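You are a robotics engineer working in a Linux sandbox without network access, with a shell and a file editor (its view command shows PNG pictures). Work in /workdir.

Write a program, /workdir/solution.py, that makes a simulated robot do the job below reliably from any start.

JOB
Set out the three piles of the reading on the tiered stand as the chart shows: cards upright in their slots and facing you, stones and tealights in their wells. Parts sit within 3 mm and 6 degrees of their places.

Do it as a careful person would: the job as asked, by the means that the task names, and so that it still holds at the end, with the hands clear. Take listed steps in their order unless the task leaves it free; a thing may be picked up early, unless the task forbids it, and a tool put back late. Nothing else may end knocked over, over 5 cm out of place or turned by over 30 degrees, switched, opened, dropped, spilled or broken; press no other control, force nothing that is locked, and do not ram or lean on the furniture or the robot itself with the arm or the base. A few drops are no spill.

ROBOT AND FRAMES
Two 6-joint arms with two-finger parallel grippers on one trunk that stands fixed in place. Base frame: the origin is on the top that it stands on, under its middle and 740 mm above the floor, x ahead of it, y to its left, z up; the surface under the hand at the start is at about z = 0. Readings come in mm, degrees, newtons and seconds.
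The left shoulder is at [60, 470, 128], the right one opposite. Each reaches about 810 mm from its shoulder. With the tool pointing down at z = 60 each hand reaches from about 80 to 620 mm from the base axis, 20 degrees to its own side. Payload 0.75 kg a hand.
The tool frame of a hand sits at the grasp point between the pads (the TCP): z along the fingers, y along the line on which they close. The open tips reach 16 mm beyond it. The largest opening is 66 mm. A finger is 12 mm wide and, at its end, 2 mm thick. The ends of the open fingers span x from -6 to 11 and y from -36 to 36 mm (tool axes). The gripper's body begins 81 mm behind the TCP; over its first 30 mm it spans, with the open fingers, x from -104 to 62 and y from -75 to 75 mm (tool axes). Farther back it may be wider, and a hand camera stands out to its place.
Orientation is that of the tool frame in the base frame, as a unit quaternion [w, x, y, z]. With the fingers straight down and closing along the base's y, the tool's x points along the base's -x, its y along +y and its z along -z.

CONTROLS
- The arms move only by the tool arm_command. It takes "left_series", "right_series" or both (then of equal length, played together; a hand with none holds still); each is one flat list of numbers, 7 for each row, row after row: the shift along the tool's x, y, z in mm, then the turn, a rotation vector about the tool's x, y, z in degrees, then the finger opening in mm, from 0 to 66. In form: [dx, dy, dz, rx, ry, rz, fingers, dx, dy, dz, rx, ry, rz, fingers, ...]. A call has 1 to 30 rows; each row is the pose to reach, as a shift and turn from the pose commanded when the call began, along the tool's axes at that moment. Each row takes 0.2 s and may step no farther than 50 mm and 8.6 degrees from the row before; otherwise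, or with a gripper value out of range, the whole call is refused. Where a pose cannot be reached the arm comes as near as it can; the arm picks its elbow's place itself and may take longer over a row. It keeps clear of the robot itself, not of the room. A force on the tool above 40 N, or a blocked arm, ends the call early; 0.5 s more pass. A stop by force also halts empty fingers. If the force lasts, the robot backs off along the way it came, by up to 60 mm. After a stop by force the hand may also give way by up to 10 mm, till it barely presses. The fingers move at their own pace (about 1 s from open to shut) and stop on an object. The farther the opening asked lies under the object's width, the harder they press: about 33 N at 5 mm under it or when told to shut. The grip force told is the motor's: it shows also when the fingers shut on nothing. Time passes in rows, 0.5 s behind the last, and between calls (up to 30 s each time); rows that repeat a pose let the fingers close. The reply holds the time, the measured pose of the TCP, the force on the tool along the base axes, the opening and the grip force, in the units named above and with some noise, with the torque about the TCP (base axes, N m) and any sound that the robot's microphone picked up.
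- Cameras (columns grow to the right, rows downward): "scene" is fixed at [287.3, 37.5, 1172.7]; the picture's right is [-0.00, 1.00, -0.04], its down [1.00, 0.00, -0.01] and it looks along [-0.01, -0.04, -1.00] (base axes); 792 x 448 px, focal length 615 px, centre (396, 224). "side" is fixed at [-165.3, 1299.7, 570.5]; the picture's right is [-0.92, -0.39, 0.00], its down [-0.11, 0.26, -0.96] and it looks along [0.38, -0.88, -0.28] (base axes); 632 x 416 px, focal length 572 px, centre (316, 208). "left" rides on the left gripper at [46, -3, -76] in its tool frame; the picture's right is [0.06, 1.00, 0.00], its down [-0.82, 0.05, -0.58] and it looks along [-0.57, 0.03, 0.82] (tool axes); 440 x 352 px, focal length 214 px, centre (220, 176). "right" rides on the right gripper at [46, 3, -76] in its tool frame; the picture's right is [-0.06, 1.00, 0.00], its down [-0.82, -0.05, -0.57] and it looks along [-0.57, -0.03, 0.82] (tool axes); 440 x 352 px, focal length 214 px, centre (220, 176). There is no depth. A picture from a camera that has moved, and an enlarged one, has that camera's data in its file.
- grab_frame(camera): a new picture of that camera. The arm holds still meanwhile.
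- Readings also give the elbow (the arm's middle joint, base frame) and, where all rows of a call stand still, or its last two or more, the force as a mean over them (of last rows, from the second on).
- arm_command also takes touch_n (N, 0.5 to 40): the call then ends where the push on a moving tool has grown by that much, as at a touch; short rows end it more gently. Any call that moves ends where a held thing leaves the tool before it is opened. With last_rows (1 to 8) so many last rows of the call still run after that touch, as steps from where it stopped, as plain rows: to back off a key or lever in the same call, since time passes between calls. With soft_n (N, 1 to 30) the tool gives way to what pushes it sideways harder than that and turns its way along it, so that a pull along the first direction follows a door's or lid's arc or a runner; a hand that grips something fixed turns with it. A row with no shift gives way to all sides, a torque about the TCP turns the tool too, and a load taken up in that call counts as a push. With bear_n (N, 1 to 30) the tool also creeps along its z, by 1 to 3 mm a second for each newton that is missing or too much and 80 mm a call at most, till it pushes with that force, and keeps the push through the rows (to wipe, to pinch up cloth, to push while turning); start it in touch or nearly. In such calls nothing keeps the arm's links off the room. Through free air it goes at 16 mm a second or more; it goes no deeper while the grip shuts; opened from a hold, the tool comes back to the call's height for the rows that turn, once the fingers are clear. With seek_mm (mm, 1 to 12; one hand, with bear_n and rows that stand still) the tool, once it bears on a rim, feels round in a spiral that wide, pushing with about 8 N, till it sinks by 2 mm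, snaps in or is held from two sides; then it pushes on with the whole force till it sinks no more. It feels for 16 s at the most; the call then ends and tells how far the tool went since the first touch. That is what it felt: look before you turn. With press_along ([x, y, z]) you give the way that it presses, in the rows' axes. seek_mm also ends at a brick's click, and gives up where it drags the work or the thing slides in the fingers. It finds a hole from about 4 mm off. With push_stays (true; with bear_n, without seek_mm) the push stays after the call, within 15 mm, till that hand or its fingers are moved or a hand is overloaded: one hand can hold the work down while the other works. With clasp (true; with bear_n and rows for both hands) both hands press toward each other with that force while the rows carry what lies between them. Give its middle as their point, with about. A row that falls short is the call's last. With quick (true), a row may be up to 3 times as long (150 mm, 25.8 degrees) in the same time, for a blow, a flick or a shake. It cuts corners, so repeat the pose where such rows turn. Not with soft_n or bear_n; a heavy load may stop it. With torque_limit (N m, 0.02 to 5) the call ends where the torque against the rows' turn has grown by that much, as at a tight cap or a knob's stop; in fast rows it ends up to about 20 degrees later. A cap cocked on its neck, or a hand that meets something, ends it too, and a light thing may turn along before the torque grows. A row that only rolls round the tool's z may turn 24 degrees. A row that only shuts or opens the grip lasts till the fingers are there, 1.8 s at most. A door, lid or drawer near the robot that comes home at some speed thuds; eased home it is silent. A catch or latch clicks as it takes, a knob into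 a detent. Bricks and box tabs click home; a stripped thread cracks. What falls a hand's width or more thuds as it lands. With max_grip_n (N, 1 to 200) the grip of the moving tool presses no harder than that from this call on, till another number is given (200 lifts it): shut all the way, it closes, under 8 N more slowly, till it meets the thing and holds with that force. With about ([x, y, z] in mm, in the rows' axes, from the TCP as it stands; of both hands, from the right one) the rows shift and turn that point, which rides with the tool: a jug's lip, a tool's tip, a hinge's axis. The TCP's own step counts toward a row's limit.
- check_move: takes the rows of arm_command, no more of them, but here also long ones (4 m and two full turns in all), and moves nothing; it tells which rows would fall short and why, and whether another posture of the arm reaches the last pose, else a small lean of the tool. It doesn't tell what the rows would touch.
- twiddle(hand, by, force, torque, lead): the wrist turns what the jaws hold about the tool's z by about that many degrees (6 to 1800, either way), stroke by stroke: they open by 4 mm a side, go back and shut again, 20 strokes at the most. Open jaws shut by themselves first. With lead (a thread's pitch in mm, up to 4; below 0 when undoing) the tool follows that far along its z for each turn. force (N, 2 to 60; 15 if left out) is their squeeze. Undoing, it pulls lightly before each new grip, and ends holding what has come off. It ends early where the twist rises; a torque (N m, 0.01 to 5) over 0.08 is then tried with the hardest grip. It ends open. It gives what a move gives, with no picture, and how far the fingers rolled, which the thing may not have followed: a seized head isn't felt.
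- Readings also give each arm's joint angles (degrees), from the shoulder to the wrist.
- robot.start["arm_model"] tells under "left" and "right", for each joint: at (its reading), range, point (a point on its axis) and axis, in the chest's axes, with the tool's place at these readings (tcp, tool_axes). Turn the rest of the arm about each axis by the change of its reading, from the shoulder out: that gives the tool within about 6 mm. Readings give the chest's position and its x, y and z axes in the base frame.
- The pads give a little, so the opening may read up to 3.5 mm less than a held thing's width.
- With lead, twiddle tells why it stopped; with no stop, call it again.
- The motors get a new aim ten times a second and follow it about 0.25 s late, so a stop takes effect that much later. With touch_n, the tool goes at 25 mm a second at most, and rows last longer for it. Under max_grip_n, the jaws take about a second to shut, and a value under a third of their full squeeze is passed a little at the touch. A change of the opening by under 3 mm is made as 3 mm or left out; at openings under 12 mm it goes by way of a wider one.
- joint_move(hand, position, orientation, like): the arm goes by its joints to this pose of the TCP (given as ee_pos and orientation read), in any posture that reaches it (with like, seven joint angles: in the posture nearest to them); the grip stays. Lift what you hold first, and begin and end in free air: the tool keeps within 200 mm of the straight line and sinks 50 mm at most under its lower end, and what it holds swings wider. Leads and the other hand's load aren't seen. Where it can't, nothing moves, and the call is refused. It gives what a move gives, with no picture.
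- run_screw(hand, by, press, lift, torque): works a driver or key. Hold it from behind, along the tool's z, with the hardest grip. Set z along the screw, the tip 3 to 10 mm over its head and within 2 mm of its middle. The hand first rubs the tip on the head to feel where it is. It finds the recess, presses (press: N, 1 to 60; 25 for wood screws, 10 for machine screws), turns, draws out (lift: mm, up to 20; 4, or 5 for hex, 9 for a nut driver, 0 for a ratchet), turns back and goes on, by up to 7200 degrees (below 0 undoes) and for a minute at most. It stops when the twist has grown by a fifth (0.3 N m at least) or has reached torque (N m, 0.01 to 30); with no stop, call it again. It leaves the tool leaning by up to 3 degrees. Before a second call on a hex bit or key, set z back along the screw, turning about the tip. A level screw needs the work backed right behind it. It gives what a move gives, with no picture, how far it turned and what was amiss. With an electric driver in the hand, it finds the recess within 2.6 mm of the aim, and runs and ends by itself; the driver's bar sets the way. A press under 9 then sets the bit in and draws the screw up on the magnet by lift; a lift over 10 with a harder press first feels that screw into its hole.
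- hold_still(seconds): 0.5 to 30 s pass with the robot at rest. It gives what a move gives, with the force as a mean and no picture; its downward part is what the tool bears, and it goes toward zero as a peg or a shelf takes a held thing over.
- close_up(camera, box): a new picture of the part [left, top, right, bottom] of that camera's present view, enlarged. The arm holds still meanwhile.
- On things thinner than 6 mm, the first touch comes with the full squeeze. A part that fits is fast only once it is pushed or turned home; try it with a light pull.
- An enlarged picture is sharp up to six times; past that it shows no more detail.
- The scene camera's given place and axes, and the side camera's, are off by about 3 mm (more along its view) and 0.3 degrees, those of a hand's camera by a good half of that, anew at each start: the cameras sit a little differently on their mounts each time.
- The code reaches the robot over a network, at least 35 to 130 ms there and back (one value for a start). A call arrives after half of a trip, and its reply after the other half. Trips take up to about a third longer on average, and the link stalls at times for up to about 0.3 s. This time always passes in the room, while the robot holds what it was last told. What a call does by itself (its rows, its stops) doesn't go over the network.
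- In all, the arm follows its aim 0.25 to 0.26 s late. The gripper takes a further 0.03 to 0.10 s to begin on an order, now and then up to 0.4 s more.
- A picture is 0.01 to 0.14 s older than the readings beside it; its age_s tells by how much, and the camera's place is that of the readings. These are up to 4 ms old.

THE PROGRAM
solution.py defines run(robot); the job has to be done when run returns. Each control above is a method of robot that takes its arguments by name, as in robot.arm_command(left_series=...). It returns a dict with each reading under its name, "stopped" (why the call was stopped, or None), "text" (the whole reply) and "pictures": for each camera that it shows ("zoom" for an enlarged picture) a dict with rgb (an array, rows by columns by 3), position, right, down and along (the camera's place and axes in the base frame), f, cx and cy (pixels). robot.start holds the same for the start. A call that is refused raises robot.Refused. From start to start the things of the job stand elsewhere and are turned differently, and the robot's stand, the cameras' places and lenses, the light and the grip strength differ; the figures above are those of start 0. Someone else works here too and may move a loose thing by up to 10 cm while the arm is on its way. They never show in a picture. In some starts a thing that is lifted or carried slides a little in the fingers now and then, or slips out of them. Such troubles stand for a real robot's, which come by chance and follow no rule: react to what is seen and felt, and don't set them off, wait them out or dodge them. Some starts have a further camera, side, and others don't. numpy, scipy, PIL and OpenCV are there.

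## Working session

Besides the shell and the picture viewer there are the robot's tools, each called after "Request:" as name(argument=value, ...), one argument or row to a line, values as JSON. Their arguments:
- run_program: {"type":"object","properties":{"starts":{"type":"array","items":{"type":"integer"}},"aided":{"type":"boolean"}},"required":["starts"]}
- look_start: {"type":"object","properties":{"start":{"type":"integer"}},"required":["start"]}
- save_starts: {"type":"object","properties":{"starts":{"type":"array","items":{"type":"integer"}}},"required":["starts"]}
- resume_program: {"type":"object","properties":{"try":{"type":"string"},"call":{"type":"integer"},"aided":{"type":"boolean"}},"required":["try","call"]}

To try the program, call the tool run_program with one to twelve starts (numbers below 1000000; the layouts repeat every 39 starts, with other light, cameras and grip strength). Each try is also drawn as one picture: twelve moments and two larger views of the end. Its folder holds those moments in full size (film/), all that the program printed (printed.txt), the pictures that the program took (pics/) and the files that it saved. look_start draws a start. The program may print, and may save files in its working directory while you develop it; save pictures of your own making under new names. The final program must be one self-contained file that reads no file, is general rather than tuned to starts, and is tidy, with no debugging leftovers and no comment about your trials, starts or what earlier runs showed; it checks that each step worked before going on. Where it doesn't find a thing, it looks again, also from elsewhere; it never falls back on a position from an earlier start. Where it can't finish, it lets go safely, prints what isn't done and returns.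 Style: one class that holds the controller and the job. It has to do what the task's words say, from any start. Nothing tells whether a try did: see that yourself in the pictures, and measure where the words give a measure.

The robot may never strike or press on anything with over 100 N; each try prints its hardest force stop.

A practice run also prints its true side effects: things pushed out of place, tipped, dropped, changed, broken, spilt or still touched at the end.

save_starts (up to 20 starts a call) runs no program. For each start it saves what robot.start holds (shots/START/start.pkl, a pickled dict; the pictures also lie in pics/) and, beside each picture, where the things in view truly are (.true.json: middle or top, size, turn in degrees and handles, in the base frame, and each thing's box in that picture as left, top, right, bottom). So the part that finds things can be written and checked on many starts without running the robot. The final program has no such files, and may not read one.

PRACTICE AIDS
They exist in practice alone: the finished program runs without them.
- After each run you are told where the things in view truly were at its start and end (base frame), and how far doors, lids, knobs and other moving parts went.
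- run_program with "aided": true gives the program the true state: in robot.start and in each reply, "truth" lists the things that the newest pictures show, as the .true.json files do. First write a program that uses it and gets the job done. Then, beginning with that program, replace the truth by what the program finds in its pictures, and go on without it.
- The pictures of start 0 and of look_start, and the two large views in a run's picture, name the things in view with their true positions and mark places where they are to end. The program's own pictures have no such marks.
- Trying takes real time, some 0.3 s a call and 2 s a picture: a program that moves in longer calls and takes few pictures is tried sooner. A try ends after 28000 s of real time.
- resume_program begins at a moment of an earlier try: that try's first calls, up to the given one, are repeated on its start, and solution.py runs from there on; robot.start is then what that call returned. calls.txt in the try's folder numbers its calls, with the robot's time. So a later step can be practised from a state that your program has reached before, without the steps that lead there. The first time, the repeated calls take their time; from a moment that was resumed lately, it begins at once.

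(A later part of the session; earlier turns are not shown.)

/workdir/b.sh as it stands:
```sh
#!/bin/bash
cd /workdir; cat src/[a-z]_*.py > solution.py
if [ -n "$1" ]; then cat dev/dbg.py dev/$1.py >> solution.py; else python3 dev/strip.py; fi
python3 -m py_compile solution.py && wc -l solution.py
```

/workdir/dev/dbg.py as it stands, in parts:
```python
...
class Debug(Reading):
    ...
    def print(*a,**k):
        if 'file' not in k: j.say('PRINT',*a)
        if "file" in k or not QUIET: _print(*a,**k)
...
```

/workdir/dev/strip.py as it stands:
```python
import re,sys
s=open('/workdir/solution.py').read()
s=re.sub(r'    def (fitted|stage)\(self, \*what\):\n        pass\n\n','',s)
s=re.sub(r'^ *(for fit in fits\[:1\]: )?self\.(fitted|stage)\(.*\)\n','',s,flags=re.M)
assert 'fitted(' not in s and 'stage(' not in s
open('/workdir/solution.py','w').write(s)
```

Request:
run_program(
  starts=[1,2,3,4,6,7,9,10,12,25,26,30],
  aided=true,
)

```text
start 1: the program ran to its end; ended at 2124 s after 1708 calls; force stops 0; side effects: none; picture: runs/034_start1/film.png
truly, at the start (base frame, mm): moon card middle [312.0, -345.0, 82.0], turned -90.0 degrees; flame card middle [282.0, 345.0, 82.0], turned -90.0 degrees; leaf card middle [382.0, 345.0, 82.0], turned -90.0 degrees; heart card middle [432.0, -345.0, 82.0], turned -90.0 degrees; sun card middle [252.0, -345.0, 82.0], turned -90.0 degrees; star card middle [432.0, 345.0, 82.0], turned -90.0 degrees; river card middle [332.0, 345.0, 82.0], turned -90.0 degrees; key card middle [372.0, -345.0, 82.0], turned -90.0 degrees; feather card middle [232.0, 345.0, 82.0], turned -90.0 degrees; jade marker middle [289.0, -218.0, 30.0], turned -2.0 degrees; yellow tealight middle [164.0, 244.0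, 16.0], turned 156.0 degrees; rose quartz marker middle [270.0, 235.0, 30.0], turned 109.0 degrees; teal tealight middle [435.0, -226.0, 17.0], turned -80.0 degrees; lapis marker middle [561.0, 362.0, 21.0], turned -179.0 degrees; pink tealight middle [437.0, -164.0, 17.0], turned 154.0 degrees; sun cloth middle [439.0, 564.0, 25.0], its own corners [[325.0, 579.0, 54.0], [368.0, 530.0, 1.0], [599.0, 545.0, 15.0], [464.0, 706.0, 12.0]], 31% lying open
truly, at the end (base frame, mm): moon card middle [312.0, -345.0, 82.0], turned -90.0 degrees; flame card middle [371.0, 0.0, 138.0], turned -90.0 degrees; leaf card middle [382.0, 345.0, 82.0], turned -90.0 degrees; heart card middle [432.0, -345.0, 82.0], turned -90.0 degrees; sun card middle [329.0, 1.0, 113.0], turned -90.0 degrees; star card middle [432.0, 345.0, 82.0], turned -90.0 degrees; river card middle [287.0, 117.0, 88.0], turned -90.0 degrees; key card middle [282.0, -1.0, 88.0], turned -90.0 degrees; feather card middle [287.0, -117.0, 88.0], turned -90.0 degrees; jade marker middle [289.0, -218.0, 30.0], turned -2.0 degrees; yellow tealight middle [159.0, 244.0, 14.0], turned 156.0 degrees; rose quartz marker middle [270.0, 235.0, 30.0], turned 109.0 degrees; teal tealight middle [435.0, -226.0, 17.0], turned -80.0 degrees; lapis marker middle [561.0, 362.0, 21.0], turned -179.0 degrees; pink tealight middle [437.0, -164.0, 17.0], turned 154.0 degrees; sun cloth middle [439.0, 564.0, 25.0], its own corners [[325.0, 579.0, 54.0], [368.0, 530.0, 1.0], [599.0, 545.0, 15.0], [464.0, 706.0, 12.0]], 31% lying open
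calls 1708 pics 416 t 2124 real 2282 cpu 72

start 2: the program ran to its end; ended at 2172 s after 1802 calls; force stops 0; side effects: none; picture: runs/034_start2/film.png
truly, at the start (base frame, mm): moon card middle [312.0, -345.0, 82.0], turned -90.0 degrees; flame card middle [282.0, 345.0, 82.0], turned -90.0 degrees; leaf card middle [382.0, 345.0, 82.0], turned -90.0 degrees; heart card middle [432.0, -345.0, 82.0], turned -90.0 degrees; sun card middle [252.0, -345.0, 82.0], turned -90.0 degrees; star card middle [432.0, 345.0, 82.0], turned -90.0 degrees; river card middle [332.0, 345.0, 82.0], turned -90.0 degrees; key card middle [372.0, -345.0, 82.0], turned -90.0 degrees; feather card middle [232.0, 345.0, 82.0], turned -90.0 degrees; jade marker middle [421.0, -215.0, 30.0], turned 62.0 degrees; yellow tealight middle [177.0, 236.0, 17.0], turned -1.0 degrees; rose quartz marker middle [375.0, 248.0, 30.0], turned -118.0 degrees; teal tealight middle [243.0, -237.0, 17.0], turned 90.0 degrees; lapis marker middle [445.0, 158.0, 30.0], turned -10.0 degrees; pink tealight middle [441.0, -157.0, 17.0], turned 15.0 degrees; tiered stand middle [291.0, 0.0, 46.0], turned -90.0 degrees
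truly, at the end (base frame, mm): moon card middle [312.0, -345.0, 82.0], turned -90.0 degrees; flame card middle [369.0, 1.0, 138.0], turned -90.0 degrees; leaf card middle [382.0, 345.0, 82.0], turned -90.0 degrees; heart card middle [432.0, -345.0, 82.0], turned -90.0 degrees; sun card middle [335.0, -1.0, 113.0], turned -90.0 degrees; star card middle [432.0, 345.0, 82.0], turned -90.0 degrees; river card middle [287.0, 116.0, 88.0], turned -90.0 degrees; key card middle [287.0, 0.0, 88.0], turned -90.0 degrees; feather card middle [287.0, -118.0, 88.0], turned -90.0 degrees; jade marker middle [421.0, -215.0, 30.0], turned 62.0 degrees; yellow tealight middle [177.0, 236.0, 17.0], turned -1.0 degrees; rose quartz marker middle [375.0, 248.0, 30.0], turned -118.0 degrees; teal tealight middle [243.0, -237.0, 17.0], turned 90.0 degrees; lapis marker middle [445.0, 158.0, 30.0], turned -10.0 degrees; pink tealight middle [441.0, -157.0, 17.0], turned 15.0 degrees; sun cloth middle [439.0, 564.0, 25.0], its own corners [[325.0, 579.0, 54.0], [368.0, 530.0, 1.0], [598.0, 545.0, 15.0], [463.0, 706.0, 12.0]], 31% lying open
calls 1802 pics 417 t 2172 real 2359 cpu 68

start 3: the program ran to its end; ended at 2111 s after 1701 calls; force stops 0; side effects: none; picture: runs/034_start3/film.png
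truly, at the start (base frame, mm): moon card middle [313.0, -345.0, 82.0], turned -90.0 degrees; flame card middle [283.0, 345.0, 82.0], turned -90.0 degrees; leaf card middle [383.0, 345.0, 82.0], turned -90.0 degrees; heart card middle [433.0, -345.0, 82.0], turned -90.0 degrees; sun card middle [253.0, -345.0, 82.0], turned -90.0 degrees; star card middle [433.0, 345.0, 82.0], turned -90.0 degrees; river card middle [333.0, 345.0, 82.0], turned -90.0 degrees; key card middle [373.0, -345.0, 82.0], turned -90.0 degrees; feather card middle [233.0, 345.0, 82.0], turned -90.0 degrees; jade marker middle [480.0, -161.0, 15.0], turned 130.0 degrees; yellow tealight middle [358.0, 235.0, 17.0], turned -134.0 degrees; rose quartz marker middle [115.0, 160.0, 15.0], turned 47.0 degrees; teal tealight middle [243.0, -237.0, 17.0], turned 90.0 degrees; lapis marker middle [473.0, 47.0, 21.0], turned 61.0 degrees; pink tealight middle [436.0, -52.0, 17.0], turned -112.0 degrees; sun cloth middle [439.0, 564.0, 25.0], its own corners [[325.0, 579.0, 54.0], [368.0, 530.0, 1.0], [598.0, 545.0, 15.0], [463.0, 706.0, 12.0]], 31% lying open
truly, at the end (base frame, mm): moon card middle [312.0, -345.0, 82.0], turned -90.0 degrees; flame card middle [371.0, 1.0, 138.0], turned -90.0 degrees; leaf card middle [382.0, 345.0, 82.0], turned -90.0 degrees; heart card middle [432.0, -345.0, 82.0], turned -90.0 degrees; sun card middle [329.0, 2.0, 113.0], turned -90.0 degrees; star card middle [432.0, 345.0, 82.0], turned -90.0 degrees; river card middle [287.0, 118.0, 88.0], turned -90.0 degrees; key card middle [287.0, 0.0, 88.0], turned -90.0 degrees; feather card middle [287.0, -119.0, 88.0], turned -90.0 degrees; jade marker middle [480.0, -158.0, 15.0], turned 92.0 degrees; yellow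 tealight middle [358.0, 235.0, 17.0], turned -134.0 degrees; rose quartz marker middle [115.0, 160.0, 15.0], turned 47.0 degrees; teal tealight middle [243.0, -237.0, 17.0], turned 90.0 degrees; lapis marker middle [473.0, 47.0, 21.0], turned 61.0 degrees; pink tealight middle [436.0, -52.0, 17.0], turned -112.0 degrees; sun cloth middle [439.0, 564.0, 25.0], its own corners [[325.0, 579.0, 54.0], [368.0, 530.0, 1.0], [598.0, 545.0, 15.0], [463.0, 706.0, 12.0]], 31% lying open
calls 1701 pics 398 t 2111 real 2320 cpu 66

start 4: the program ran to its end; ended at 2132 s after 1631 calls; force stops 0; side effects: none; picture: runs/034_start4/film.png
truly, at the start (base frame, mm): moon card middle [312.0, -345.0, 82.0], turned -90.0 degrees; flame card middle [282.0, 345.0, 82.0], turned -90.0 degrees; leaf card middle [382.0, 345.0, 82.0], turned -90.0 degrees; heart card middle [432.0, -345.0, 82.0], turned -90.0 degrees; sun card middle [252.0, -345.0, 82.0], turned -90.0 degrees; star card middle [432.0, 345.0, 82.0], turned -90.0 degrees; river card middle [332.0, 345.0, 82.0], turned -90.0 degrees; key card middle [372.0, -345.0, 82.0], turned -90.0 degrees; feather card middle [232.0, 345.0, 82.0], turned -90.0 degrees; jade marker middle [323.0, -237.0, 30.0], turned 90.0 degrees; yellow tealight middle [306.0, 241.0, 17.0], turned 58.0 degrees; rose quartz marker middle [174.0, 237.0, 30.0], turned -48.0 degrees; teal tealight middle [265.0, -249.0, 17.0], turned 164.0 degrees; lapis marker middle [560.0, 264.0, 21.0], turned 170.0 degrees; pink tealight middle [433.0, -107.0, 17.0], turned -152.0 degrees; sun cloth middle [439.0, 564.0, 25.0], its own corners [[325.0, 579.0, 54.0], [368.0, 530.0, 1.0], [598.0, 545.0, 15.0], [463.0, 706.0, 12.0]],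 31% lying open
truly, at the end (base frame, mm): moon card middle [312.0, -345.0, 82.0], turned -90.0 degrees; flame card middle [371.0, 1.0, 138.0], turned -90.0 degrees; leaf card middle [382.0, 345.0, 82.0], turned -90.0 degrees; heart card middle [432.0, -345.0, 82.0], turned -90.0 degrees; sun card middle [329.0, -2.0, 113.0], turned -90.0 degrees; star card middle [432.0, 345.0, 82.0], turned -90.0 degrees; river card middle [286.0, 116.0, 88.0], turned -90.0 degrees; key card middle [287.0, -2.0, 88.0], turned -90.0 degrees; feather card middle [287.0, -117.0, 88.0], turned -90.0 degrees; jade marker middle [323.0, -237.0, 30.0], turned 90.0 degrees; yellow tealight middle [305.0, 241.0, 17.0], turned 58.0 degrees; rose quartz marker middle [173.0, 237.0, 30.0], turned -48.0 degrees; teal tealight middle [265.0, -249.0, 17.0], turned 164.0 degrees; lapis marker middle [560.0, 264.0, 21.0], turned 170.0 degrees; pink tealight middle [433.0, -107.0, 17.0], turned -152.0 degrees; sun cloth middle [439.0, 564.0, 25.0], its own corners [[325.0, 579.0, 54.0], [368.0, 530.0, 1.0], [598.0, 545.0, 15.0], [463.0, 706.0, 12.0]], 31% lying open
calls 1631 pics 401 t 2132 real 2317 cpu 69

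start 6: the program ran to its end; ended at 2129 s after 1640 calls; force stops 0; side effects: none; picture: runs/034_start6/film.png
truly, at the start (base frame, mm): moon card middle [312.0, -345.0, 82.0], turned -90.0 degrees; flame card middle [282.0, 345.0, 82.0], turned -90.0 degrees; leaf card middle [382.0, 345.0, 82.0], turned -90.0 degrees; heart card middle [432.0, -345.0, 82.0], turned -90.0 degrees; sun card middle [252.0, -345.0, 82.0], turned -90.0 degrees; star card middle [432.0, 345.0, 82.0], turned -90.0 degrees; river card middle [332.0, 345.0, 82.0], turned -90.0 degrees; key card middle [372.0, -345.0, 82.0], turned -90.0 degrees; feather card middle [232.0, 345.0, 82.0], turned -90.0 degrees; jade marker middle [291.0, -253.0, 30.0], turned 6.0 degrees; yellow tealight middle [323.0, 237.0, 17.0], turned 90.0 degrees; rose quartz marker middle [202.0, 247.0, 30.0], turned -82.0 degrees; teal tealight middle [243.0, -237.0, 17.0], turned 90.0 degrees; lapis marker middle [432.0, 111.0, 30.0], turned -160.0 degrees; pink tealight middle [345.0, -249.0, 17.0], turned 162.0 degrees; sun cloth middle [439.0, 564.0, 25.0], its own corners [[325.0, 579.0, 54.0], [368.0, 530.0, 1.0], [599.0, 545.0, 15.0], [464.0, 706.0, 12.0]], 31% lying open
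truly, at the end (base frame, mm): moon card middle [312.0, -345.0, 82.0], turned -90.0 degrees; flame card middle [372.0, 1.0, 138.0], turned -91.0 degrees; leaf card middle [382.0, 345.0, 82.0], turned -90.0 degrees; heart card middle [432.0, -345.0, 82.0], turned -90.0 degrees; sun card middle [335.0, 0.0, 113.0], turned -90.0 degrees; star card middle [432.0, 345.0, 82.0], turned -90.0 degrees; river card middle [287.0, 117.0, 88.0], turned -90.0 degrees; key card middle [287.0, 0.0, 88.0], turned -90.0 degrees; feather card middle [287.0, -119.0, 88.0], turned -90.0 degrees; jade marker middle [291.0, -253.0, 30.0], turned 6.0 degrees; yellow tealight middle [323.0, 237.0, 17.0], turned 90.0 degrees; rose quartz marker middle [202.0, 247.0, 30.0], turned -82.0 degrees; teal tealight middle [243.0, -237.0, 17.0], turned 90.0 degrees; lapis marker middle [432.0, 111.0, 30.0], turned -161.0 degrees; pink tealight middle [345.0, -249.0, 17.0], turned 162.0 degrees; sun cloth middle [439.0, 564.0, 25.0], its own corners [[325.0, 579.0, 54.0], [368.0, 530.0, 1.0], [599.0, 545.0, 15.0], [464.0, 706.0, 12.0]], 31% lying open
calls 1640 pics 381 t 2129 real 2334 cpu 66

start 7: the program ran to its end; ended at 2134 s after 1588 calls; force stops 0; side effects: none; picture: runs/034_start7/film.png
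truly, at the start (base frame, mm): moon card middle [312.0, -345.0, 82.0], turned -90.0 degrees; flame card middle [282.0, 345.0, 82.0], turned -90.0 degrees; leaf card middle [382.0, 345.0, 82.0], turned -90.0 degrees; heart card middle [432.0, -345.0, 82.0], turned -90.0 degrees; sun card middle [252.0, -345.0, 82.0], turned -90.0 degrees; star card middle [432.0, 345.0, 82.0], turned -90.0 degrees; river card middle [332.0, 345.0, 82.0], turned -90.0 degrees; key card middle [372.0, -345.0, 82.0], turned -90.0 degrees; feather card middle [232.0, 345.0, 82.0], turned -90.0 degrees; jade marker middle [427.0, -193.0, 30.0], turned 179.0 degrees; yellow tealight middle [323.0, 237.0, 17.0], turned 90.0 degrees; rose quartz marker middle [244.0, 217.0, 30.0], turned -27.0 degrees; teal tealight middle [445.0, -81.0, 17.0], turned 22.0 degrees; lapis marker middle [606.0, 241.0, 21.0], turned -14.0 degrees; pink tealight middle [246.0, -259.0, 17.0], turned -90.0 degrees; tiered stand middle [291.0, 0.0, 46.0], turned -90.0 degrees
truly, at the end (base frame, mm): moon card middle [312.0, -345.0, 82.0], turned -90.0 degrees; flame card middle [371.0, 1.0, 138.0], turned -90.0 degrees; leaf card middle [382.0, 345.0, 82.0], turned -90.0 degrees; heart card middle [432.0, -345.0, 82.0], turned -90.0 degrees; sun card middle [329.0, 1.0, 113.0], turned -90.0 degrees; star card middle [432.0, 345.0, 82.0], turned -90.0 degrees; river card middle [287.0, 120.0, 88.0], turned -90.0 degrees; key card middle [287.0, 1.0, 88.0], turned -90.0 degrees; feather card middle [287.0, -117.0, 88.0], turned -90.0 degrees; jade marker middle [427.0, -193.0, 30.0], turned 178.0 degrees; yellow tealight middle [323.0, 237.0, 17.0], turned 90.0 degrees; rose quartz marker middle [244.0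, 217.0, 30.0], turned -27.0 degrees; teal tealight middle [445.0, -81.0, 17.0], turned 21.0 degrees; lapis marker middle [606.0, 241.0, 21.0], turned -14.0 degrees; pink tealight middle [246.0, -259.0, 17.0], turned -90.0 degrees; sun cloth middle [439.0, 564.0, 25.0], its own corners [[325.0, 579.0, 54.0], [368.0, 530.0, 1.0], [599.0, 545.0, 15.0], [464.0, 706.0, 12.0]], 31% lying open
calls 1588 pics 385 t 2133 real 2380 cpu 65

start 9: the program ran to its end; ended at 2262 s after 1704 calls; force stops 0; side effects: none; picture: runs/034_start9/film.png
truly, at the start (base frame, mm): moon card middle [312.0, -345.0, 82.0], turned -90.0 degrees; flame card middle [282.0, 345.0, 82.0], turned -90.0 degrees; leaf card middle [382.0, 345.0, 82.0], turned -90.0 degrees; heart card middle [432.0, -345.0, 82.0], turned -90.0 degrees; sun card middle [252.0, -345.0, 82.0], turned -90.0 degrees; star card middle [432.0, 345.0, 82.0], turned -90.0 degrees; river card middle [332.0, 345.0, 82.0], turned -90.0 degrees; key card middle [372.0, -345.0, 82.0], turned -90.0 degrees; feather card middle [232.0, 345.0, 82.0], turned -90.0 degrees; jade marker middle [452.0, -156.0, 30.0], turned -121.0 degrees; yellow tealight middle [347.0, 246.0, 17.0], turned -4.0 degrees; rose quartz marker middle [284.0, 227.0, 30.0], turned -62.0 degrees; teal tealight middle [267.0, -226.0, 17.0], turned 122.0 degrees; lapis marker middle [522.0, 292.0, 21.0], turned -85.0 degrees; pink tealight middle [441.0, -233.0, 17.0], turned 67.0 degrees; sun cloth middle [439.0, 564.0, 25.0], its own corners [[325.0, 579.0, 54.0], [368.0, 530.0, 1.0], [599.0, 545.0, 15.0], [464.0, 706.0, 12.0]], 31% lying open
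truly, at the end (base frame, mm): moon card middle [312.0, -345.0, 82.0], turned -90.0 degrees; flame card middle [371.0, -1.0, 138.0], turned -90.0 degrees; leaf card middle [382.0, 345.0, 82.0], turned -90.0 degrees; heart card middle [432.0, -345.0, 82.0], turned -90.0 degrees; sun card middle [329.0, 1.0, 113.0], turned -90.0 degrees; star card middle [432.0, 345.0, 82.0], turned -90.0 degrees; river card middle [287.0, 118.0, 88.0], turned -90.0 degrees; key card middle [287.0, 1.0, 88.0], turned -90.0 degrees; feather card middle [287.0, -117.0, 88.0], turned -90.0 degrees; jade marker middle [452.0, -156.0, 30.0], turned -122.0 degrees; yellow tealight middle [347.0, 246.0, 17.0], turned -4.0 degrees; rose quartz marker middle [284.0, 227.0, 30.0], turned -62.0 degrees; teal tealight middle [267.0, -226.0, 17.0], turned 122.0 degrees; lapis marker middle [522.0, 292.0, 21.0], turned -85.0 degrees; pink tealight middle [441.0, -233.0, 17.0], turned 67.0 degrees; sun cloth middle [439.0, 564.0, 25.0], its own corners [[325.0, 579.0, 54.0], [368.0, 530.0, 1.0], [599.0, 545.0, 15.0], [464.0, 706.0, 12.0]], 31% lying open
calls 1704 pics 422 t 2262 real 2544 cpu 71

start 10: the program ran to its end; ended at 2116 s after 1779 calls; force stops 0; side effects: none; picture: runs/034_start10/film.png
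truly, at the start (base frame, mm): moon card middle [312.0, -345.0, 82.0], turned -90.0 degrees; flame card middle [282.0, 345.0, 82.0], turned -90.0 degrees; leaf card middle [382.0, 345.0, 82.0], turned -90.0 degrees; heart card middle [432.0, -345.0, 82.0], turned -90.0 degrees; sun card middle [252.0, -345.0, 82.0], turned -90.0 degrees; star card middle [432.0, 345.0, 82.0], turned -90.0 degrees; river card middle [332.0, 345.0, 82.0], turned -90.0 degrees; key card middle [372.0, -345.0, 82.0], turned -90.0 degrees; feather card middle [232.0, 345.0, 82.0], turned -90.0 degrees; jade marker middle [320.0, -215.0, 30.0], turned -168.0 degrees; yellow tealight middle [250.0, 251.0, 17.0], turned 50.0 degrees; rose quartz marker middle [171.0, 231.0, 30.0], turned 158.0 degrees; teal tealight middle [258.0, -262.0, 17.0], turned -85.0 degrees; lapis marker middle [431.0, 56.0, 30.0], turned -32.0 degrees; pink tealight middle [450.0, -119.0, 17.0], turned 97.0 degrees; sun cloth middle [439.0, 564.0, 25.0], its own corners [[325.0, 579.0, 54.0], [368.0, 530.0, 1.0], [598.0, 545.0, 15.0], [463.0, 706.0, 12.0]], 31% lying open
truly, at the end (base frame, mm): moon card middle [312.0, -345.0, 82.0], turned -90.0 degrees; flame card middle [371.0, -2.0, 138.0], turned -90.0 degrees; leaf card middle [382.0, 345.0, 82.0], turned -90.0 degrees; heart card middle [432.0, -345.0, 82.0], turned -90.0 degrees; sun card middle [329.0, 1.0, 113.0], turned -90.0 degrees; star card middle [432.0, 345.0, 82.0], turned -90.0 degrees; river card middle [287.0, 117.0, 88.0], turned -90.0 degrees; key card middle [287.0, -1.0, 88.0], turned -90.0 degrees; feather card middle [287.0, -119.0, 88.0], turned -90.0 degrees; jade marker middle [320.0, -215.0, 30.0], turned -168.0 degrees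; yellow tealight middle [250.0, 251.0, 17.0], turned 50.0 degrees; rose quartz marker middle [171.0, 231.0, 30.0], turned 158.0 degrees; teal tealight middle [258.0, -262.0, 17.0], turned -85.0 degrees; lapis marker middle [431.0, 56.0, 30.0], turned -32.0 degrees; pink tealight middle [450.0, -119.0, 17.0], turned 97.0 degrees; sun cloth middle [439.0, 564.0, 25.0], its own corners [[325.0, 579.0, 54.0], [368.0, 530.0, 1.0], [598.0, 545.0, 15.0], [463.0, 706.0, 12.0]], 31% lying open
calls 1779 pics 405 t 2116 real 2411 cpu 66

start 12: the program ran to its end; ended at 2190 s after 1759 calls; force stops 0; side effects: none; picture: runs/034_start12/film.png
truly, at the start (base frame, mm): moon card middle [312.0, -345.0, 82.0], turned -90.0 degrees; flame card middle [282.0, 345.0, 82.0], turned -90.0 degrees; leaf card middle [382.0, 345.0, 82.0], turned -90.0 degrees; heart card middle [432.0, -345.0, 82.0], turned -90.0 degrees; sun card middle [252.0, -345.0, 82.0], turned -90.0 degrees; star card middle [432.0, 345.0, 82.0], turned -90.0 degrees; river card middle [332.0, 345.0, 82.0], turned -90.0 degrees; key card middle [372.0, -345.0, 82.0], turned -90.0 degrees; feather card middle [232.0, 345.0, 82.0], turned -90.0 degrees; jade marker middle [326.0, -456.0, 15.0], turned 18.0 degrees; yellow tealight middle [323.0, 237.0, 17.0], turned 90.0 degrees; rose quartz marker middle [171.0, 238.0, 30.0], turned 108.0 degrees; teal tealight middle [303.0, -252.0, 17.0], turned 164.0 degrees; lapis marker middle [438.0, 27.0, 30.0], turned -94.0 degrees; pink tealight middle [441.0, -75.0, 17.0], turned -150.0 degrees; sun cloth middle [439.0, 564.0, 25.0], its own corners [[325.0, 579.0, 54.0], [368.0, 530.0, 1.0], [598.0, 545.0, 15.0], [463.0, 706.0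, 12.0]], 31% lying open
truly, at the end (base frame, mm): moon card middle [312.0, -344.0, 82.0], turned -90.0 degrees; flame card middle [372.0, 2.0, 138.0], turned -90.0 degrees; leaf card middle [382.0, 346.0, 82.0], turned -90.0 degrees; heart card middle [432.0, -344.0, 82.0], turned -90.0 degrees; sun card middle [329.0, 2.0, 113.0], turned -90.0 degrees; star card middle [432.0, 346.0, 82.0], turned -90.0 degrees; river card middle [287.0, 119.0, 88.0], turned -90.0 degrees; key card middle [287.0, 1.0, 88.0], turned -90.0 degrees; feather card middle [287.0, -118.0, 88.0], turned -90.0 degrees; jade marker middle [326.0, -456.0, 15.0], turned 18.0 degrees; yellow tealight middle [323.0, 238.0, 17.0], turned 90.0 degrees; rose quartz marker middle [171.0, 239.0, 30.0], turned 109.0 degrees; teal tealight middle [303.0, -251.0, 17.0], turned 164.0 degrees; lapis marker middle [438.0, 28.0, 30.0], turned -94.0 degrees; pink tealight middle [441.0, -74.0, 17.0], turned -150.0 degrees; sun cloth middle [439.0, 564.0, 25.0], its own corners [[325.0, 579.0, 54.0], [368.0, 530.0, 1.0], [598.0, 545.0, 15.0], [463.0, 706.0, 12.0]], 31% lying open
calls 1759 pics 388 t 2190 real 2383 cpu 64

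start 25: the program ran to its end; ended at 2111 s after 1628 calls; force stops 0; side effects: none; picture: runs/034_start25/film.png
truly, at the start (base frame, mm): moon card middle [312.0, -395.0, 82.0], turned -90.0 degrees; flame card middle [282.0, 295.0, 82.0], turned -90.0 degrees; leaf card middle [382.0, 295.0, 82.0], turned -90.0 degrees; heart card middle [432.0, -395.0, 82.0], turned -90.0 degrees; sun card middle [252.0, -395.0, 82.0], turned -90.0 degrees; star card middle [432.0, 295.0, 82.0], turned -90.0 degrees; river card middle [332.0, 295.0, 82.0], turned -90.0 degrees; key card middle [372.0, -395.0, 82.0], turned -90.0 degrees; feather card middle [232.0, 295.0, 82.0], turned -90.0 degrees; jade marker middle [347.0, -268.0, 30.0], turned -55.0 degrees; yellow tealight middle [376.0, 186.0, 17.0], turned 54.0 degrees; rose quartz marker middle [199.0, 192.0, 30.0], turned 49.0 degrees; teal tealight middle [444.0, -211.0, 17.0], turned -64.0 degrees; lapis marker middle [526.0, 287.0, 21.0], turned -58.0 degrees; pink tealight middle [467.0, -287.0, 14.0], turned 134.0 degrees; sun cloth middle [439.0, 514.0, 25.0], its own corners [[325.0, 529.0, 54.0], [368.0, 480.0, 1.0], [598.0, 495.0, 15.0], [463.0, 656.0, 12.0]], 31% lying open
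truly, at the end (base frame, mm): moon card middle [312.0, -395.0, 82.0], turned -90.0 degrees; flame card middle [371.0, -48.0, 138.0], turned -90.0 degrees; leaf card middle [382.0, 295.0, 82.0], turned -90.0 degrees; heart card middle [432.0, -395.0, 82.0], turned -90.0 degrees; sun card middle [329.0, -48.0, 113.0], turned -90.0 degrees; star card middle [432.0, 295.0, 82.0], turned -90.0 degrees; river card middle [287.0, 68.0, 88.0], turned -90.0 degrees; key card middle [287.0, -48.0, 88.0], turned -90.0 degrees; feather card middle [287.0, -167.0, 88.0], turned -90.0 degrees; jade marker middle [347.0, -268.0, 30.0], turned -55.0 degrees; yellow tealight middle [376.0, 186.0, 17.0], turned 54.0 degrees; rose quartz marker middle [199.0, 192.0, 30.0], turned 49.0 degrees; teal tealight middle [444.0, -211.0, 17.0], turned -64.0 degrees; lapis marker middle [526.0, 287.0, 21.0], turned -58.0 degrees; pink tealight middle [470.0, -287.0, 13.0], turned 134.0 degrees; sun cloth middle [439.0, 514.0, 25.0], its own corners [[325.0, 529.0, 54.0], [368.0, 480.0, 1.0], [598.0, 495.0, 15.0], [463.0, 656.0, 12.0]], 31% lying open
calls 1628 pics 384 t 2111 real 2295 cpu 65

start 26: the program ran to its end; ended at 2115 s after 1683 calls; force stops 0; side effects: none; picture: runs/034_start26/film.png
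truly, at the start (base frame, mm): moon card middle [312.0, -445.0, 82.0], turned -90.0 degrees; flame card middle [282.0, 245.0, 82.0], turned -90.0 degrees; leaf card middle [382.0, 245.0, 82.0], turned -90.0 degrees; heart card middle [432.0, -445.0, 82.0], turned -90.0 degrees; sun card middle [252.0, -445.0, 82.0], turned -90.0 degrees; star card middle [432.0, 245.0, 82.0], turned -90.0 degrees; river card middle [332.0, 245.0, 82.0], turned -90.0 degrees; key card middle [372.0, -445.0, 82.0], turned -90.0 degrees; feather card middle [232.0, 245.0, 82.0], turned -90.0 degrees; jade marker middle [304.0, -325.0, 30.0], turned -78.0 degrees; yellow tealight middle [323.0, 137.0, 17.0], turned 90.0 degrees; rose quartz marker middle [203.0, 125.0, 30.0], turned -33.0 degrees; teal tealight middle [243.0, -337.0, 17.0], turned 90.0 degrees; lapis marker middle [446.0, -72.0, 30.0], turned 137.0 degrees; pink tealight middle [465.0, -255.0, 14.0], turned -75.0 degrees; sun cloth middle [439.0, 464.0, 25.0], its own corners [[325.0, 479.0, 54.0], [368.0, 430.0, 1.0], [599.0, 445.0, 15.0], [464.0, 606.0, 12.0]], 31% lying open
truly, at the end (base frame, mm): moon card middle [312.0, -445.0, 82.0], turned -90.0 degrees; flame card middle [371.0, -99.0, 138.0], turned -90.0 degrees; leaf card middle [382.0, 245.0, 82.0], turned -90.0 degrees; heart card middle [432.0, -445.0, 82.0], turned -90.0 degrees; sun card middle [329.0, -100.0, 113.0], turned -90.0 degrees; star card middle [432.0, 245.0, 82.0], turned -90.0 degrees; river card middle [287.0, 19.0, 88.0], turned -90.0 degrees; key card middle [287.0, -100.0, 88.0], turned -90.0 degrees; feather card middle [287.0, -218.0, 88.0], turned -90.0 degrees; jade marker middle [304.0, -325.0, 30.0], turned -78.0 degrees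; yellow tealight middle [323.0, 137.0, 17.0], turned 90.0 degrees; rose quartz marker middle [203.0, 125.0, 30.0], turned -33.0 degrees; teal tealight middle [243.0, -337.0, 17.0], turned 90.0 degrees; lapis marker middle [446.0, -72.0, 30.0], turned 137.0 degrees; pink tealight middle [469.0, -255.0, 13.0], turned -75.0 degrees; sun cloth middle [439.0, 464.0, 25.0], its own corners [[325.0, 479.0, 54.0], [368.0, 430.0, 1.0], [599.0, 445.0, 15.0], [464.0, 606.0, 12.0]], 31% lying open
calls 1683 pics 417 t 2115 real 2373 cpu 72

start 30: the program ran to its end; ended at 2140 s after 1677 calls; force stops 0; side effects: none; picture: runs/034_start30/film.png
truly, at the start (base frame, mm): moon card middle [312.0, -395.0, 82.0], turned -90.0 degrees; flame card middle [282.0, 295.0, 82.0], turned -90.0 degrees; leaf card middle [382.0, 295.0, 82.0], turned -90.0 degrees; heart card middle [432.0, -395.0, 82.0], turned -90.0 degrees; sun card middle [252.0, -395.0, 82.0], turned -90.0 degrees; star card middle [432.0, 295.0, 82.0], turned -90.0 degrees; river card middle [332.0, 295.0, 82.0], turned -90.0 degrees; key card middle [372.0, -395.0, 82.0], turned -90.0 degrees; feather card middle [232.0, 295.0, 82.0], turned -90.0 degrees; jade marker middle [419.0, -310.0, 30.0], turned 64.0 degrees; yellow tealight middle [323.0, 187.0, 17.0], turned 90.0 degrees; rose quartz marker middle [242.0, 161.0, 30.0], turned 86.0 degrees; teal tealight middle [272.0, -297.0, 17.0], turned -80.0 degrees; lapis marker middle [510.0, 242.0, 21.0], turned 127.0 degrees; pink tealight middle [452.0, -213.0, 17.0], turned -40.0 degrees; sun cloth middle [439.0, 514.0, 25.0], its own corners [[325.0, 529.0, 54.0], [368.0, 480.0, 1.0], [598.0, 495.0, 15.0], [463.0, 656.0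, 12.0]], 31% lying open
truly, at the end (base frame, mm): moon card middle [312.0, -395.0, 82.0], turned -90.0 degrees; flame card middle [371.0, -49.0, 138.0], turned -90.0 degrees; leaf card middle [382.0, 295.0, 82.0], turned -90.0 degrees; heart card middle [432.0, -395.0, 82.0], turned -90.0 degrees; sun card middle [329.0, -50.0, 113.0], turned -90.0 degrees; star card middle [432.0, 295.0, 82.0], turned -90.0 degrees; river card middle [287.0, 67.0, 88.0], turned -90.0 degrees; key card middle [287.0, -50.0, 88.0], turned -90.0 degrees; feather card middle [287.0, -167.0, 88.0], turned -90.0 degrees; jade marker middle [419.0, -310.0, 30.0], turned 64.0 degrees; yellow tealight middle [323.0, 187.0, 17.0], turned 90.0 degrees; rose quartz marker middle [242.0, 161.0, 30.0], turned 86.0 degrees; teal tealight middle [272.0, -297.0, 17.0], turned -80.0 degrees; lapis marker middle [510.0, 242.0, 21.0], turned 127.0 degrees; pink tealight middle [452.0, -213.0, 17.0], turned -40.0 degrees; sun cloth middle [439.0, 514.0, 25.0], its own corners [[325.0, 529.0, 54.0], [368.0, 480.0, 1.0], [598.0, 495.0, 15.0], [463.0, 656.0, 12.0]], 31% lying open
calls 1677 pics 418 t 2140 real 2439 cpu 71
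```

```bash
cd /workdir; ./b.sh >/dev/null; cat > dev/t63.py <<'E'
import glob,sys
import numpy as np
rows=[]
for f in sorted(glob.glob(f'/workdir/runs/{sys.argv[1]}_*/trials.txt')):
    for l in open(f): r=eval(l); r['run']=f.split('/')[3][9:]; rows.append(r)
rows=[r for r in rows if r['t'][0]['leans'][-1]<50]
for r in rows: t=r['t'][0]; r['fin']=t['leans'][-1]; r['ok']=-0.35<r['fin']<0.9; r['n']=len(t['leans'])-1
def by(name,key,rows=rows,val=lambda r:r['ok']):
    g={}
    for r in rows: g.setdefault(key(r),[]).append(r)
    print(name,' | '.join(f"{k}: {np.mean([val(r) for r in v]):.2f}({len(v)})" for k,v in sorted(g.items())))
print(len(rows),np.mean([r['ok'] for r in rows]))
for k in ('aside','lean','tip','arm','card','n','run'): by(k,lambda r:r[k])
by('aside,lean',lambda r:(r['aside'],r['lean'])); by('tip,lean',lambda r:(r['tip'],r['lean'])); by('tip,aside',lambda r:(r['tip'],r['aside']))
by('n by tip',lambda r:r['tip'],val=lambda r:r['n']); by('stuck back by tip',lambda r:r['tip'],val=lambda r:r['fin']>=0.9)
by('back',lambda r:round(r['back']*3)/3 if r['back']<50 else 99)
by('before toss',lambda r:round(r['t'][0]['leans'][0]))
by('footx',lambda r:round(r['d'][0])); by('yaw',lambda r:round(r['d'][5]*2)/2); by('heldlean',lambda r:round(r['d'][4]*2)/2)
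by('mat',lambda r:r['aside'],val=lambda r:np.hypot(*r['mat'][:2]))
bad=[r for r in rows if len(r['t'])>1]
print('rock')
for r in bad: print(r['run'],r['card'][:4],r['arm'][0],r['aside'],r['lean'],r['tip'],'back',r['back'],[(t.get('back'),t['leans']) for t in r['t']])
E
python3 dev/t63.py 034 | cut -c1-260
```

```text
403 0.8709677419354839
aside 3.0: 0.87(198) | 5.0: 0.87(205)
lean 1.2: 0.90(120) | 2.0: 0.87(156) | 2.8: 0.85(127)
tip -2.8: 0.80(147) | -1.3: 0.91(120) | 0.2: 0.91(136)
arm left: 0.82(170) | right: 0.91(233)
card feather card: 0.93(81) | flame card: 0.89(81) | key card: 0.78(92) | river card: 0.87(78) | sun card: 0.90(71)
n 0: 0.95(22) | 1: 0.85(244) | 2: 0.91(87) | 3: 0.84(45) | 4: 1.00(5)
run 1: 0.86(37) | 10: 0.77(22) | 12: 0.88(32) | 2: 0.58(26) | 25: 0.94(34) | 26: 0.95(38) | 3: 0.88(34) | 30: 0.92(39) | 4: 0.80(35) | 6: 0.94(34) | 7: 0.91(34) | 9: 0.89(38)
aside,lean (3.0, 1.2): 0.94(63) | (3.0, 2.0): 0.82(79) | (3.0, 2.8): 0.86(56) | (5.0, 1.2): 0.86(57) | (5.0, 2.0): 0.91(77) | (5.0, 2.8): 0.85(71)
tip,lean (-2.8, 1.2): 0.88(48) | (-2.8, 2.0): 0.76(51) | (-2.8, 2.8): 0.77(48) | (-1.3, 1.2): 0.91(34) | (-1.3, 2.0): 0.90(52) | (-1.3, 2.8): 0.91(34) | (0.2, 1.2): 0.92(38) | (0.2, 2.0): 0.92(53) | (0.2, 2.8): 0.89(45)
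tip,aside (-2.8, 3.0): 0.75(68) | (-2.8, 5.0): 0.85(79) | (-1.3, 3.0): 0.95(60) | (-1.3, 5.0): 0.87(60) | (0.2, 3.0): 0.91(70) | (0.2, 5.0): 0.91(66)
n by tip -2.8: 0.97(147) | -1.3: 1.22(120) | 0.2: 2.09(136)
stuck back by tip -2.8: 0.00(147) | -1.3: 0.00(120) | 0.2: 0.00(136)
back -0.6666666666666666: 0.00(1) | -0.3333333333333333: 1.00(1) | 0.0: 1.00(11) | 0.3333333333333333: 1.00(5) | 0.6666666666666666: 1.00(2) | 1.0: 1.00(3) | 1.3333333333333333: 0.14(7) | 1.6666666666666667: 0.44(9) | 2.0: 0.50(6) | 2.3333333333333335: 0.41(17
before toss -1: 0.00(1) | 0: 1.00(17) | 1: 0.55(11) | 2: 0.55(53) | 3: 0.88(166) | 4: 0.98(129) | 5: 1.00(26)
footx -5: 1.00(1) | -4: 1.00(4) | -3: 0.98(44) | -2: 0.90(143) | -1: 0.87(121) | 0: 0.77(65) | 1: 0.78(23) | 2: 1.00(2)
yaw -1.0: 1.00(1) | -0.5: 0.76(58) | 0.0: 0.92(294) | 0.5: 0.73(49) | 1.0: 0.00(1)
heldlean 0.5: 0.50(2) | 1.0: 0.89(28) | 1.5: 0.97(60) | 2.0: 0.87(82) | 2.5: 0.81(99) | 3.0: 0.91(79) | 3.5: 0.80(44) | 4.0: 1.00(9)
mat 3.0: 0.04(198) | 5.0: 0.04(205)
rock
1 sun  r 3.0 2.0 0.2 back 2.44 [(None, [2.44, 2.45, 2.52, -0.55]), (4.37, [4.39, 3.94, -0.59]), (5.21, [4.49, 4.17, 3.88, 0.5])]
1 key  r 3.0 2.8 -2.8 back 2.92 [(None, [2.94, -0.54]), (3.24, [3.09, -0.81]), (4.01, [2.93, -1.09])]
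1 feat r 5.0 2.8 -2.8 back 2.89 [(None, [2.87, -1.36]), (3.03, [3.05, -2.32]), (3.23, [2.98, -2.4])]
1 feat r 5.0 2.8 -2.8 back 3.03 [(None, [3.02, -0.75]), (3.14, [2.87, -1.63]), (3.4, [2.97, -2.12])]
10 feat l 5.0 1.2 -2.8 back 1.7 [(None, [1.59, -1.67]), (1.71, [1.33, -3.04]), (2.15, [1.77, -3.45])]
10 key  r 5.0 2.8 -2.8 back 3.14 [(None, [2.81, -0.5]), (4.54, [2.85, -0.44]), (5.14, [2.83, 0.33])]
10 rive l 3.0 2.0 -2.8 back 2.59 [(None, [2.27, -0.47]), (2.81, [1.92, -1.86]), (3.76, [2.62, -1.28])]
10 rive l 3.0 2.0 -2.8 back 2.86 [(None, [2.6, -0.6]), (2.9, [1.95, -1.41]), (2.66, [2.63, -2.46])]
10 rive l 3.0 2.0 -2.8 back 2.64 [(None, [2.19, -0.49]), (2.46, [2.2, -1.16]), (3.02, [2.21, -2.19])]
12 key  r 3.0 2.0 -2.8 back 2.22 [(None, [2.26, -0.37]), (2.93, [2.6, -1.26]), (3.69, [2.94, -1.36])]
12 key  l 5.0 2.8 0.2 back 2.61 [(None, [2.66, 2.73, -0.46]), (3.0, [2.82, 3.0, -0.94]), (4.11, [4.11, 3.78, -1.2])]
12 flam l 5.0 2.0 -1.3 back 2.75 [(None, [2.82, -0.6]), (3.25, [3.37, -1.48]), (3.58, [3.32, -1.8])]
12 feat r 3.0 2.0 -2.8 back 2.48 [(None, [2.47, -0.57]), (2.92, [2.64, -1.05]), (3.17, [2.98, -1.77])]
2 flam l 3.0 2.0 -2.8 back 1.81 [(None, [1.98, 99, 99, -3.06]), (1.87, [2.0, 99, 99, 99, 99])]
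2 key  r 3.0 2.8 -2.8 back 2.89 [(None, [2.74, -0.53]), (3.26, [2.09, -1.48]), (3.32, [2.77, -1.73])]
2 key  l 3.0 2.8 -2.8 back 2.74 [(None, [1.99, -0.85]), (4.47, [1.94, -0.18])]
2 rive l 3.0 1.2 0.2 back 1.38 [(None, [1.36, 1.4, 1.39, -1.17]), (2.31, [2.2, 2.3, -1.94]), (2.37, [2.39, 2.39, -2.12])]
2 rive l 3.0 1.2 0.2 back 1.29 [(None, [1.24, 1.22, 1.28, -1.7]), (2.18, [2.13, 2.24, -2.03]), (2.42, [2.42, 2.89, -2.18])]
2 rive l 5.0 1.2 0.2 back 2.44 [(None, [2.53, 2.35, -1.05]), (2.57, [2.41, 2.7, -1.18]), (2.91, [2.89, -1.23])]
2 sun  r 5.0 2.0 -1.3 back 1.99 [(None, [2.05, 2.01, -0.59]), (2.95, [2.95, -1.6]), (3.27, [3.25, -1.97])]
2 rive l 3.0 2.8 -2.8 back 2.52 [(None, [2.31, -0.82]), (4.17, [2.51, -0.93]), (4.62, [2.52, -0.18])]
2 key  l 5.0 2.8 -1.3 back 3.07 [(None, [2.96, -0.79]), (2.97, [2.91, -1.35]), (3.43, [2.95, -1.5])]
2 key  l 5.0 2.8 -1.3 back 4.32 [(None, [2.77, -0.66]), (4.3, [2.69, -0.17])]
2 key  r 5.0 2.0 -1.3 back 2.26 [(None, [2.22, 2.33, -1.94]), (2.39, [2.42, -2.49]), (2.97, [2.92, -2.31])]
25 key  l 5.0 2.8 -1.3 back 3.6 [(None, [3.17, -1.52]), (3.77, [2.88, -1.35]), (3.78, [3.34, -1.34])]
25 rive r 5.0 2.8 -2.8 back 3.03 [(None, [2.53, -0.46]), (3.16, [2.8, -1.5]), (3.37, [1.99, -2.24])]
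26 key  l 5.0 1.2 -2.8 back 1.68 [(None, [1.64, -0.63]), (2.21, [1.41, -1.49]), (2.31, [2.04, -2.61])]
26 key  l 5.0 1.2 -2.8 back 1.55 [(None, [1.5, -0.98]), (2.22, [1.99, -1.86]), (2.33, [1.77, -3.27])]
3 flam l 5.0 2.0 0.2 back 1.62 [(None, [1.63, 1.64, 1.55, -0.8]), (4.11, [4.18, 4.43, 4.64, 0.17])]
3 key  r 5.0 2.0 0.2 back -0.62 [(None, [-0.6]), (2.57, [2.61, 3.8, -1.1]), (4.88, [3.22, -0.11])]
3 key  r 3.0 2.0 -2.8 back 2.41 [(None, [2.17, -0.69]), (2.8, [2.47, -1.09]), (3.66, [2.29, -1.74])]
3 key  r 3.0 2.0 -2.8 back 2.13 [(None, [2.16, -3.51]), (2.59, [2.19, -3.26]), (2.35, [2.4, -3.34])]
30 flam l 3.0 2.8 -2.8 back 2.25 [(None, [2.28, -0.78]), (2.36, [2.34, -1.43]), (3.5, [2.36, -1.85])]
30 sun  r 3.0 2.0 -2.8 back 2.64 [(None, [2.61, -0.6]), (4.35, [2.99, -0.7]), (5.28, [3.65, 0.25])]
30 rive l 3.0 2.8 0.2 back 4.52 [(None, [3.62, 3.49, -0.42]), (4.49, [3.93, 3.69, -0.4]), (4.54, [4.11, 3.63, -0.37])]
4 flam l 3.0 2.8 0.2 back 2.63 [(None, [2.71, -0.39]), (2.6, [2.65, -0.68]), (2.75, [2.7, -0.77])]
4 sun  r 3.0 2.0 -2.8 back 2.29 [(None, [2.35, -0.59]), (3.3, [2.71, -2.01]), (3.1, [1.85, -2.8])]
4 key  r 5.0 2.8 -2.8 back 2.68 [(None, [2.37, -0.55]), (2.65, [2.47, -1.3]), (2.74, [1.69, -2.5])]
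4 flam l 5.0 2.8 0.2 back 2.3 [(None, [2.32, 2.39, -0.59]), (2.67, [2.69, 2.75, 2.77, -0.67]), (2.78, [2.83, -2.25])]
4 key  r 5.0 1.2 -2.8 back 4.54 [(None, [2.62, -0.73]), (5.07, [2.84, 0.23])]
6 feat r 3.0 1.2 -1.3 back 1.5 [(None, [1.58, 1.66, -0.59]), (2.39, [2.43, -1.46]), (2.58, [2.65, -2.32])]
6 sun  r 3.0 2.8 -2.8 back 2.64 [(None, [2.76, -0.51]), (2.85, [3.15, -1.92]), (3.97, [2.74, -1.28])]
7 feat l 5.0 2.0 -1.3 back 2.02 [(None, [1.98, -0.63]), (2.05, [2.06, -1.09]), (2.91, [2.88, -1.52])]
7 key  r 3.0 2.0 0.2 back 2.97 [(None, [2.99, 3.06, -2.7]), (2.63, [2.64, 2.65, -2.38]), (3.24, [3.3, 3.5, -2.38])]
7 flam l 3.0 2.0 -1.3 back 2.9 [(None, [2.85, -0.63]), (2.76, [2.89, -1.0]), (2.93, [2.86, 99, 99, 99, 99])]
9 key  l 5.0 1.2 -2.8 back 1.31 [(None, [1.39, -0.86]), (2.06, [2.03, -1.63]), (2.48, [2.05, -2.44])]
9 key  l 5.0 1.2 -2.8 back 1.4 [(None, [1.42, -0.86]), (2.46, [2.13, -1.34]), (2.61, [2.0, -2.31])]
9 sun  l 5.0 2.0 -2.8 back 2.38 [(None, [2.44, -2.72]), (2.87, [2.5, -2.61]), (2.75, [2.28, -2.81])]
9 flam l 3.0 1.2 -1.3 back 1.32 [(None, [1.32, 1.31, 1.27, -0.73]), (2.86, [2.89, -1.09]), (3.37, [3.36, -1.51])]
```

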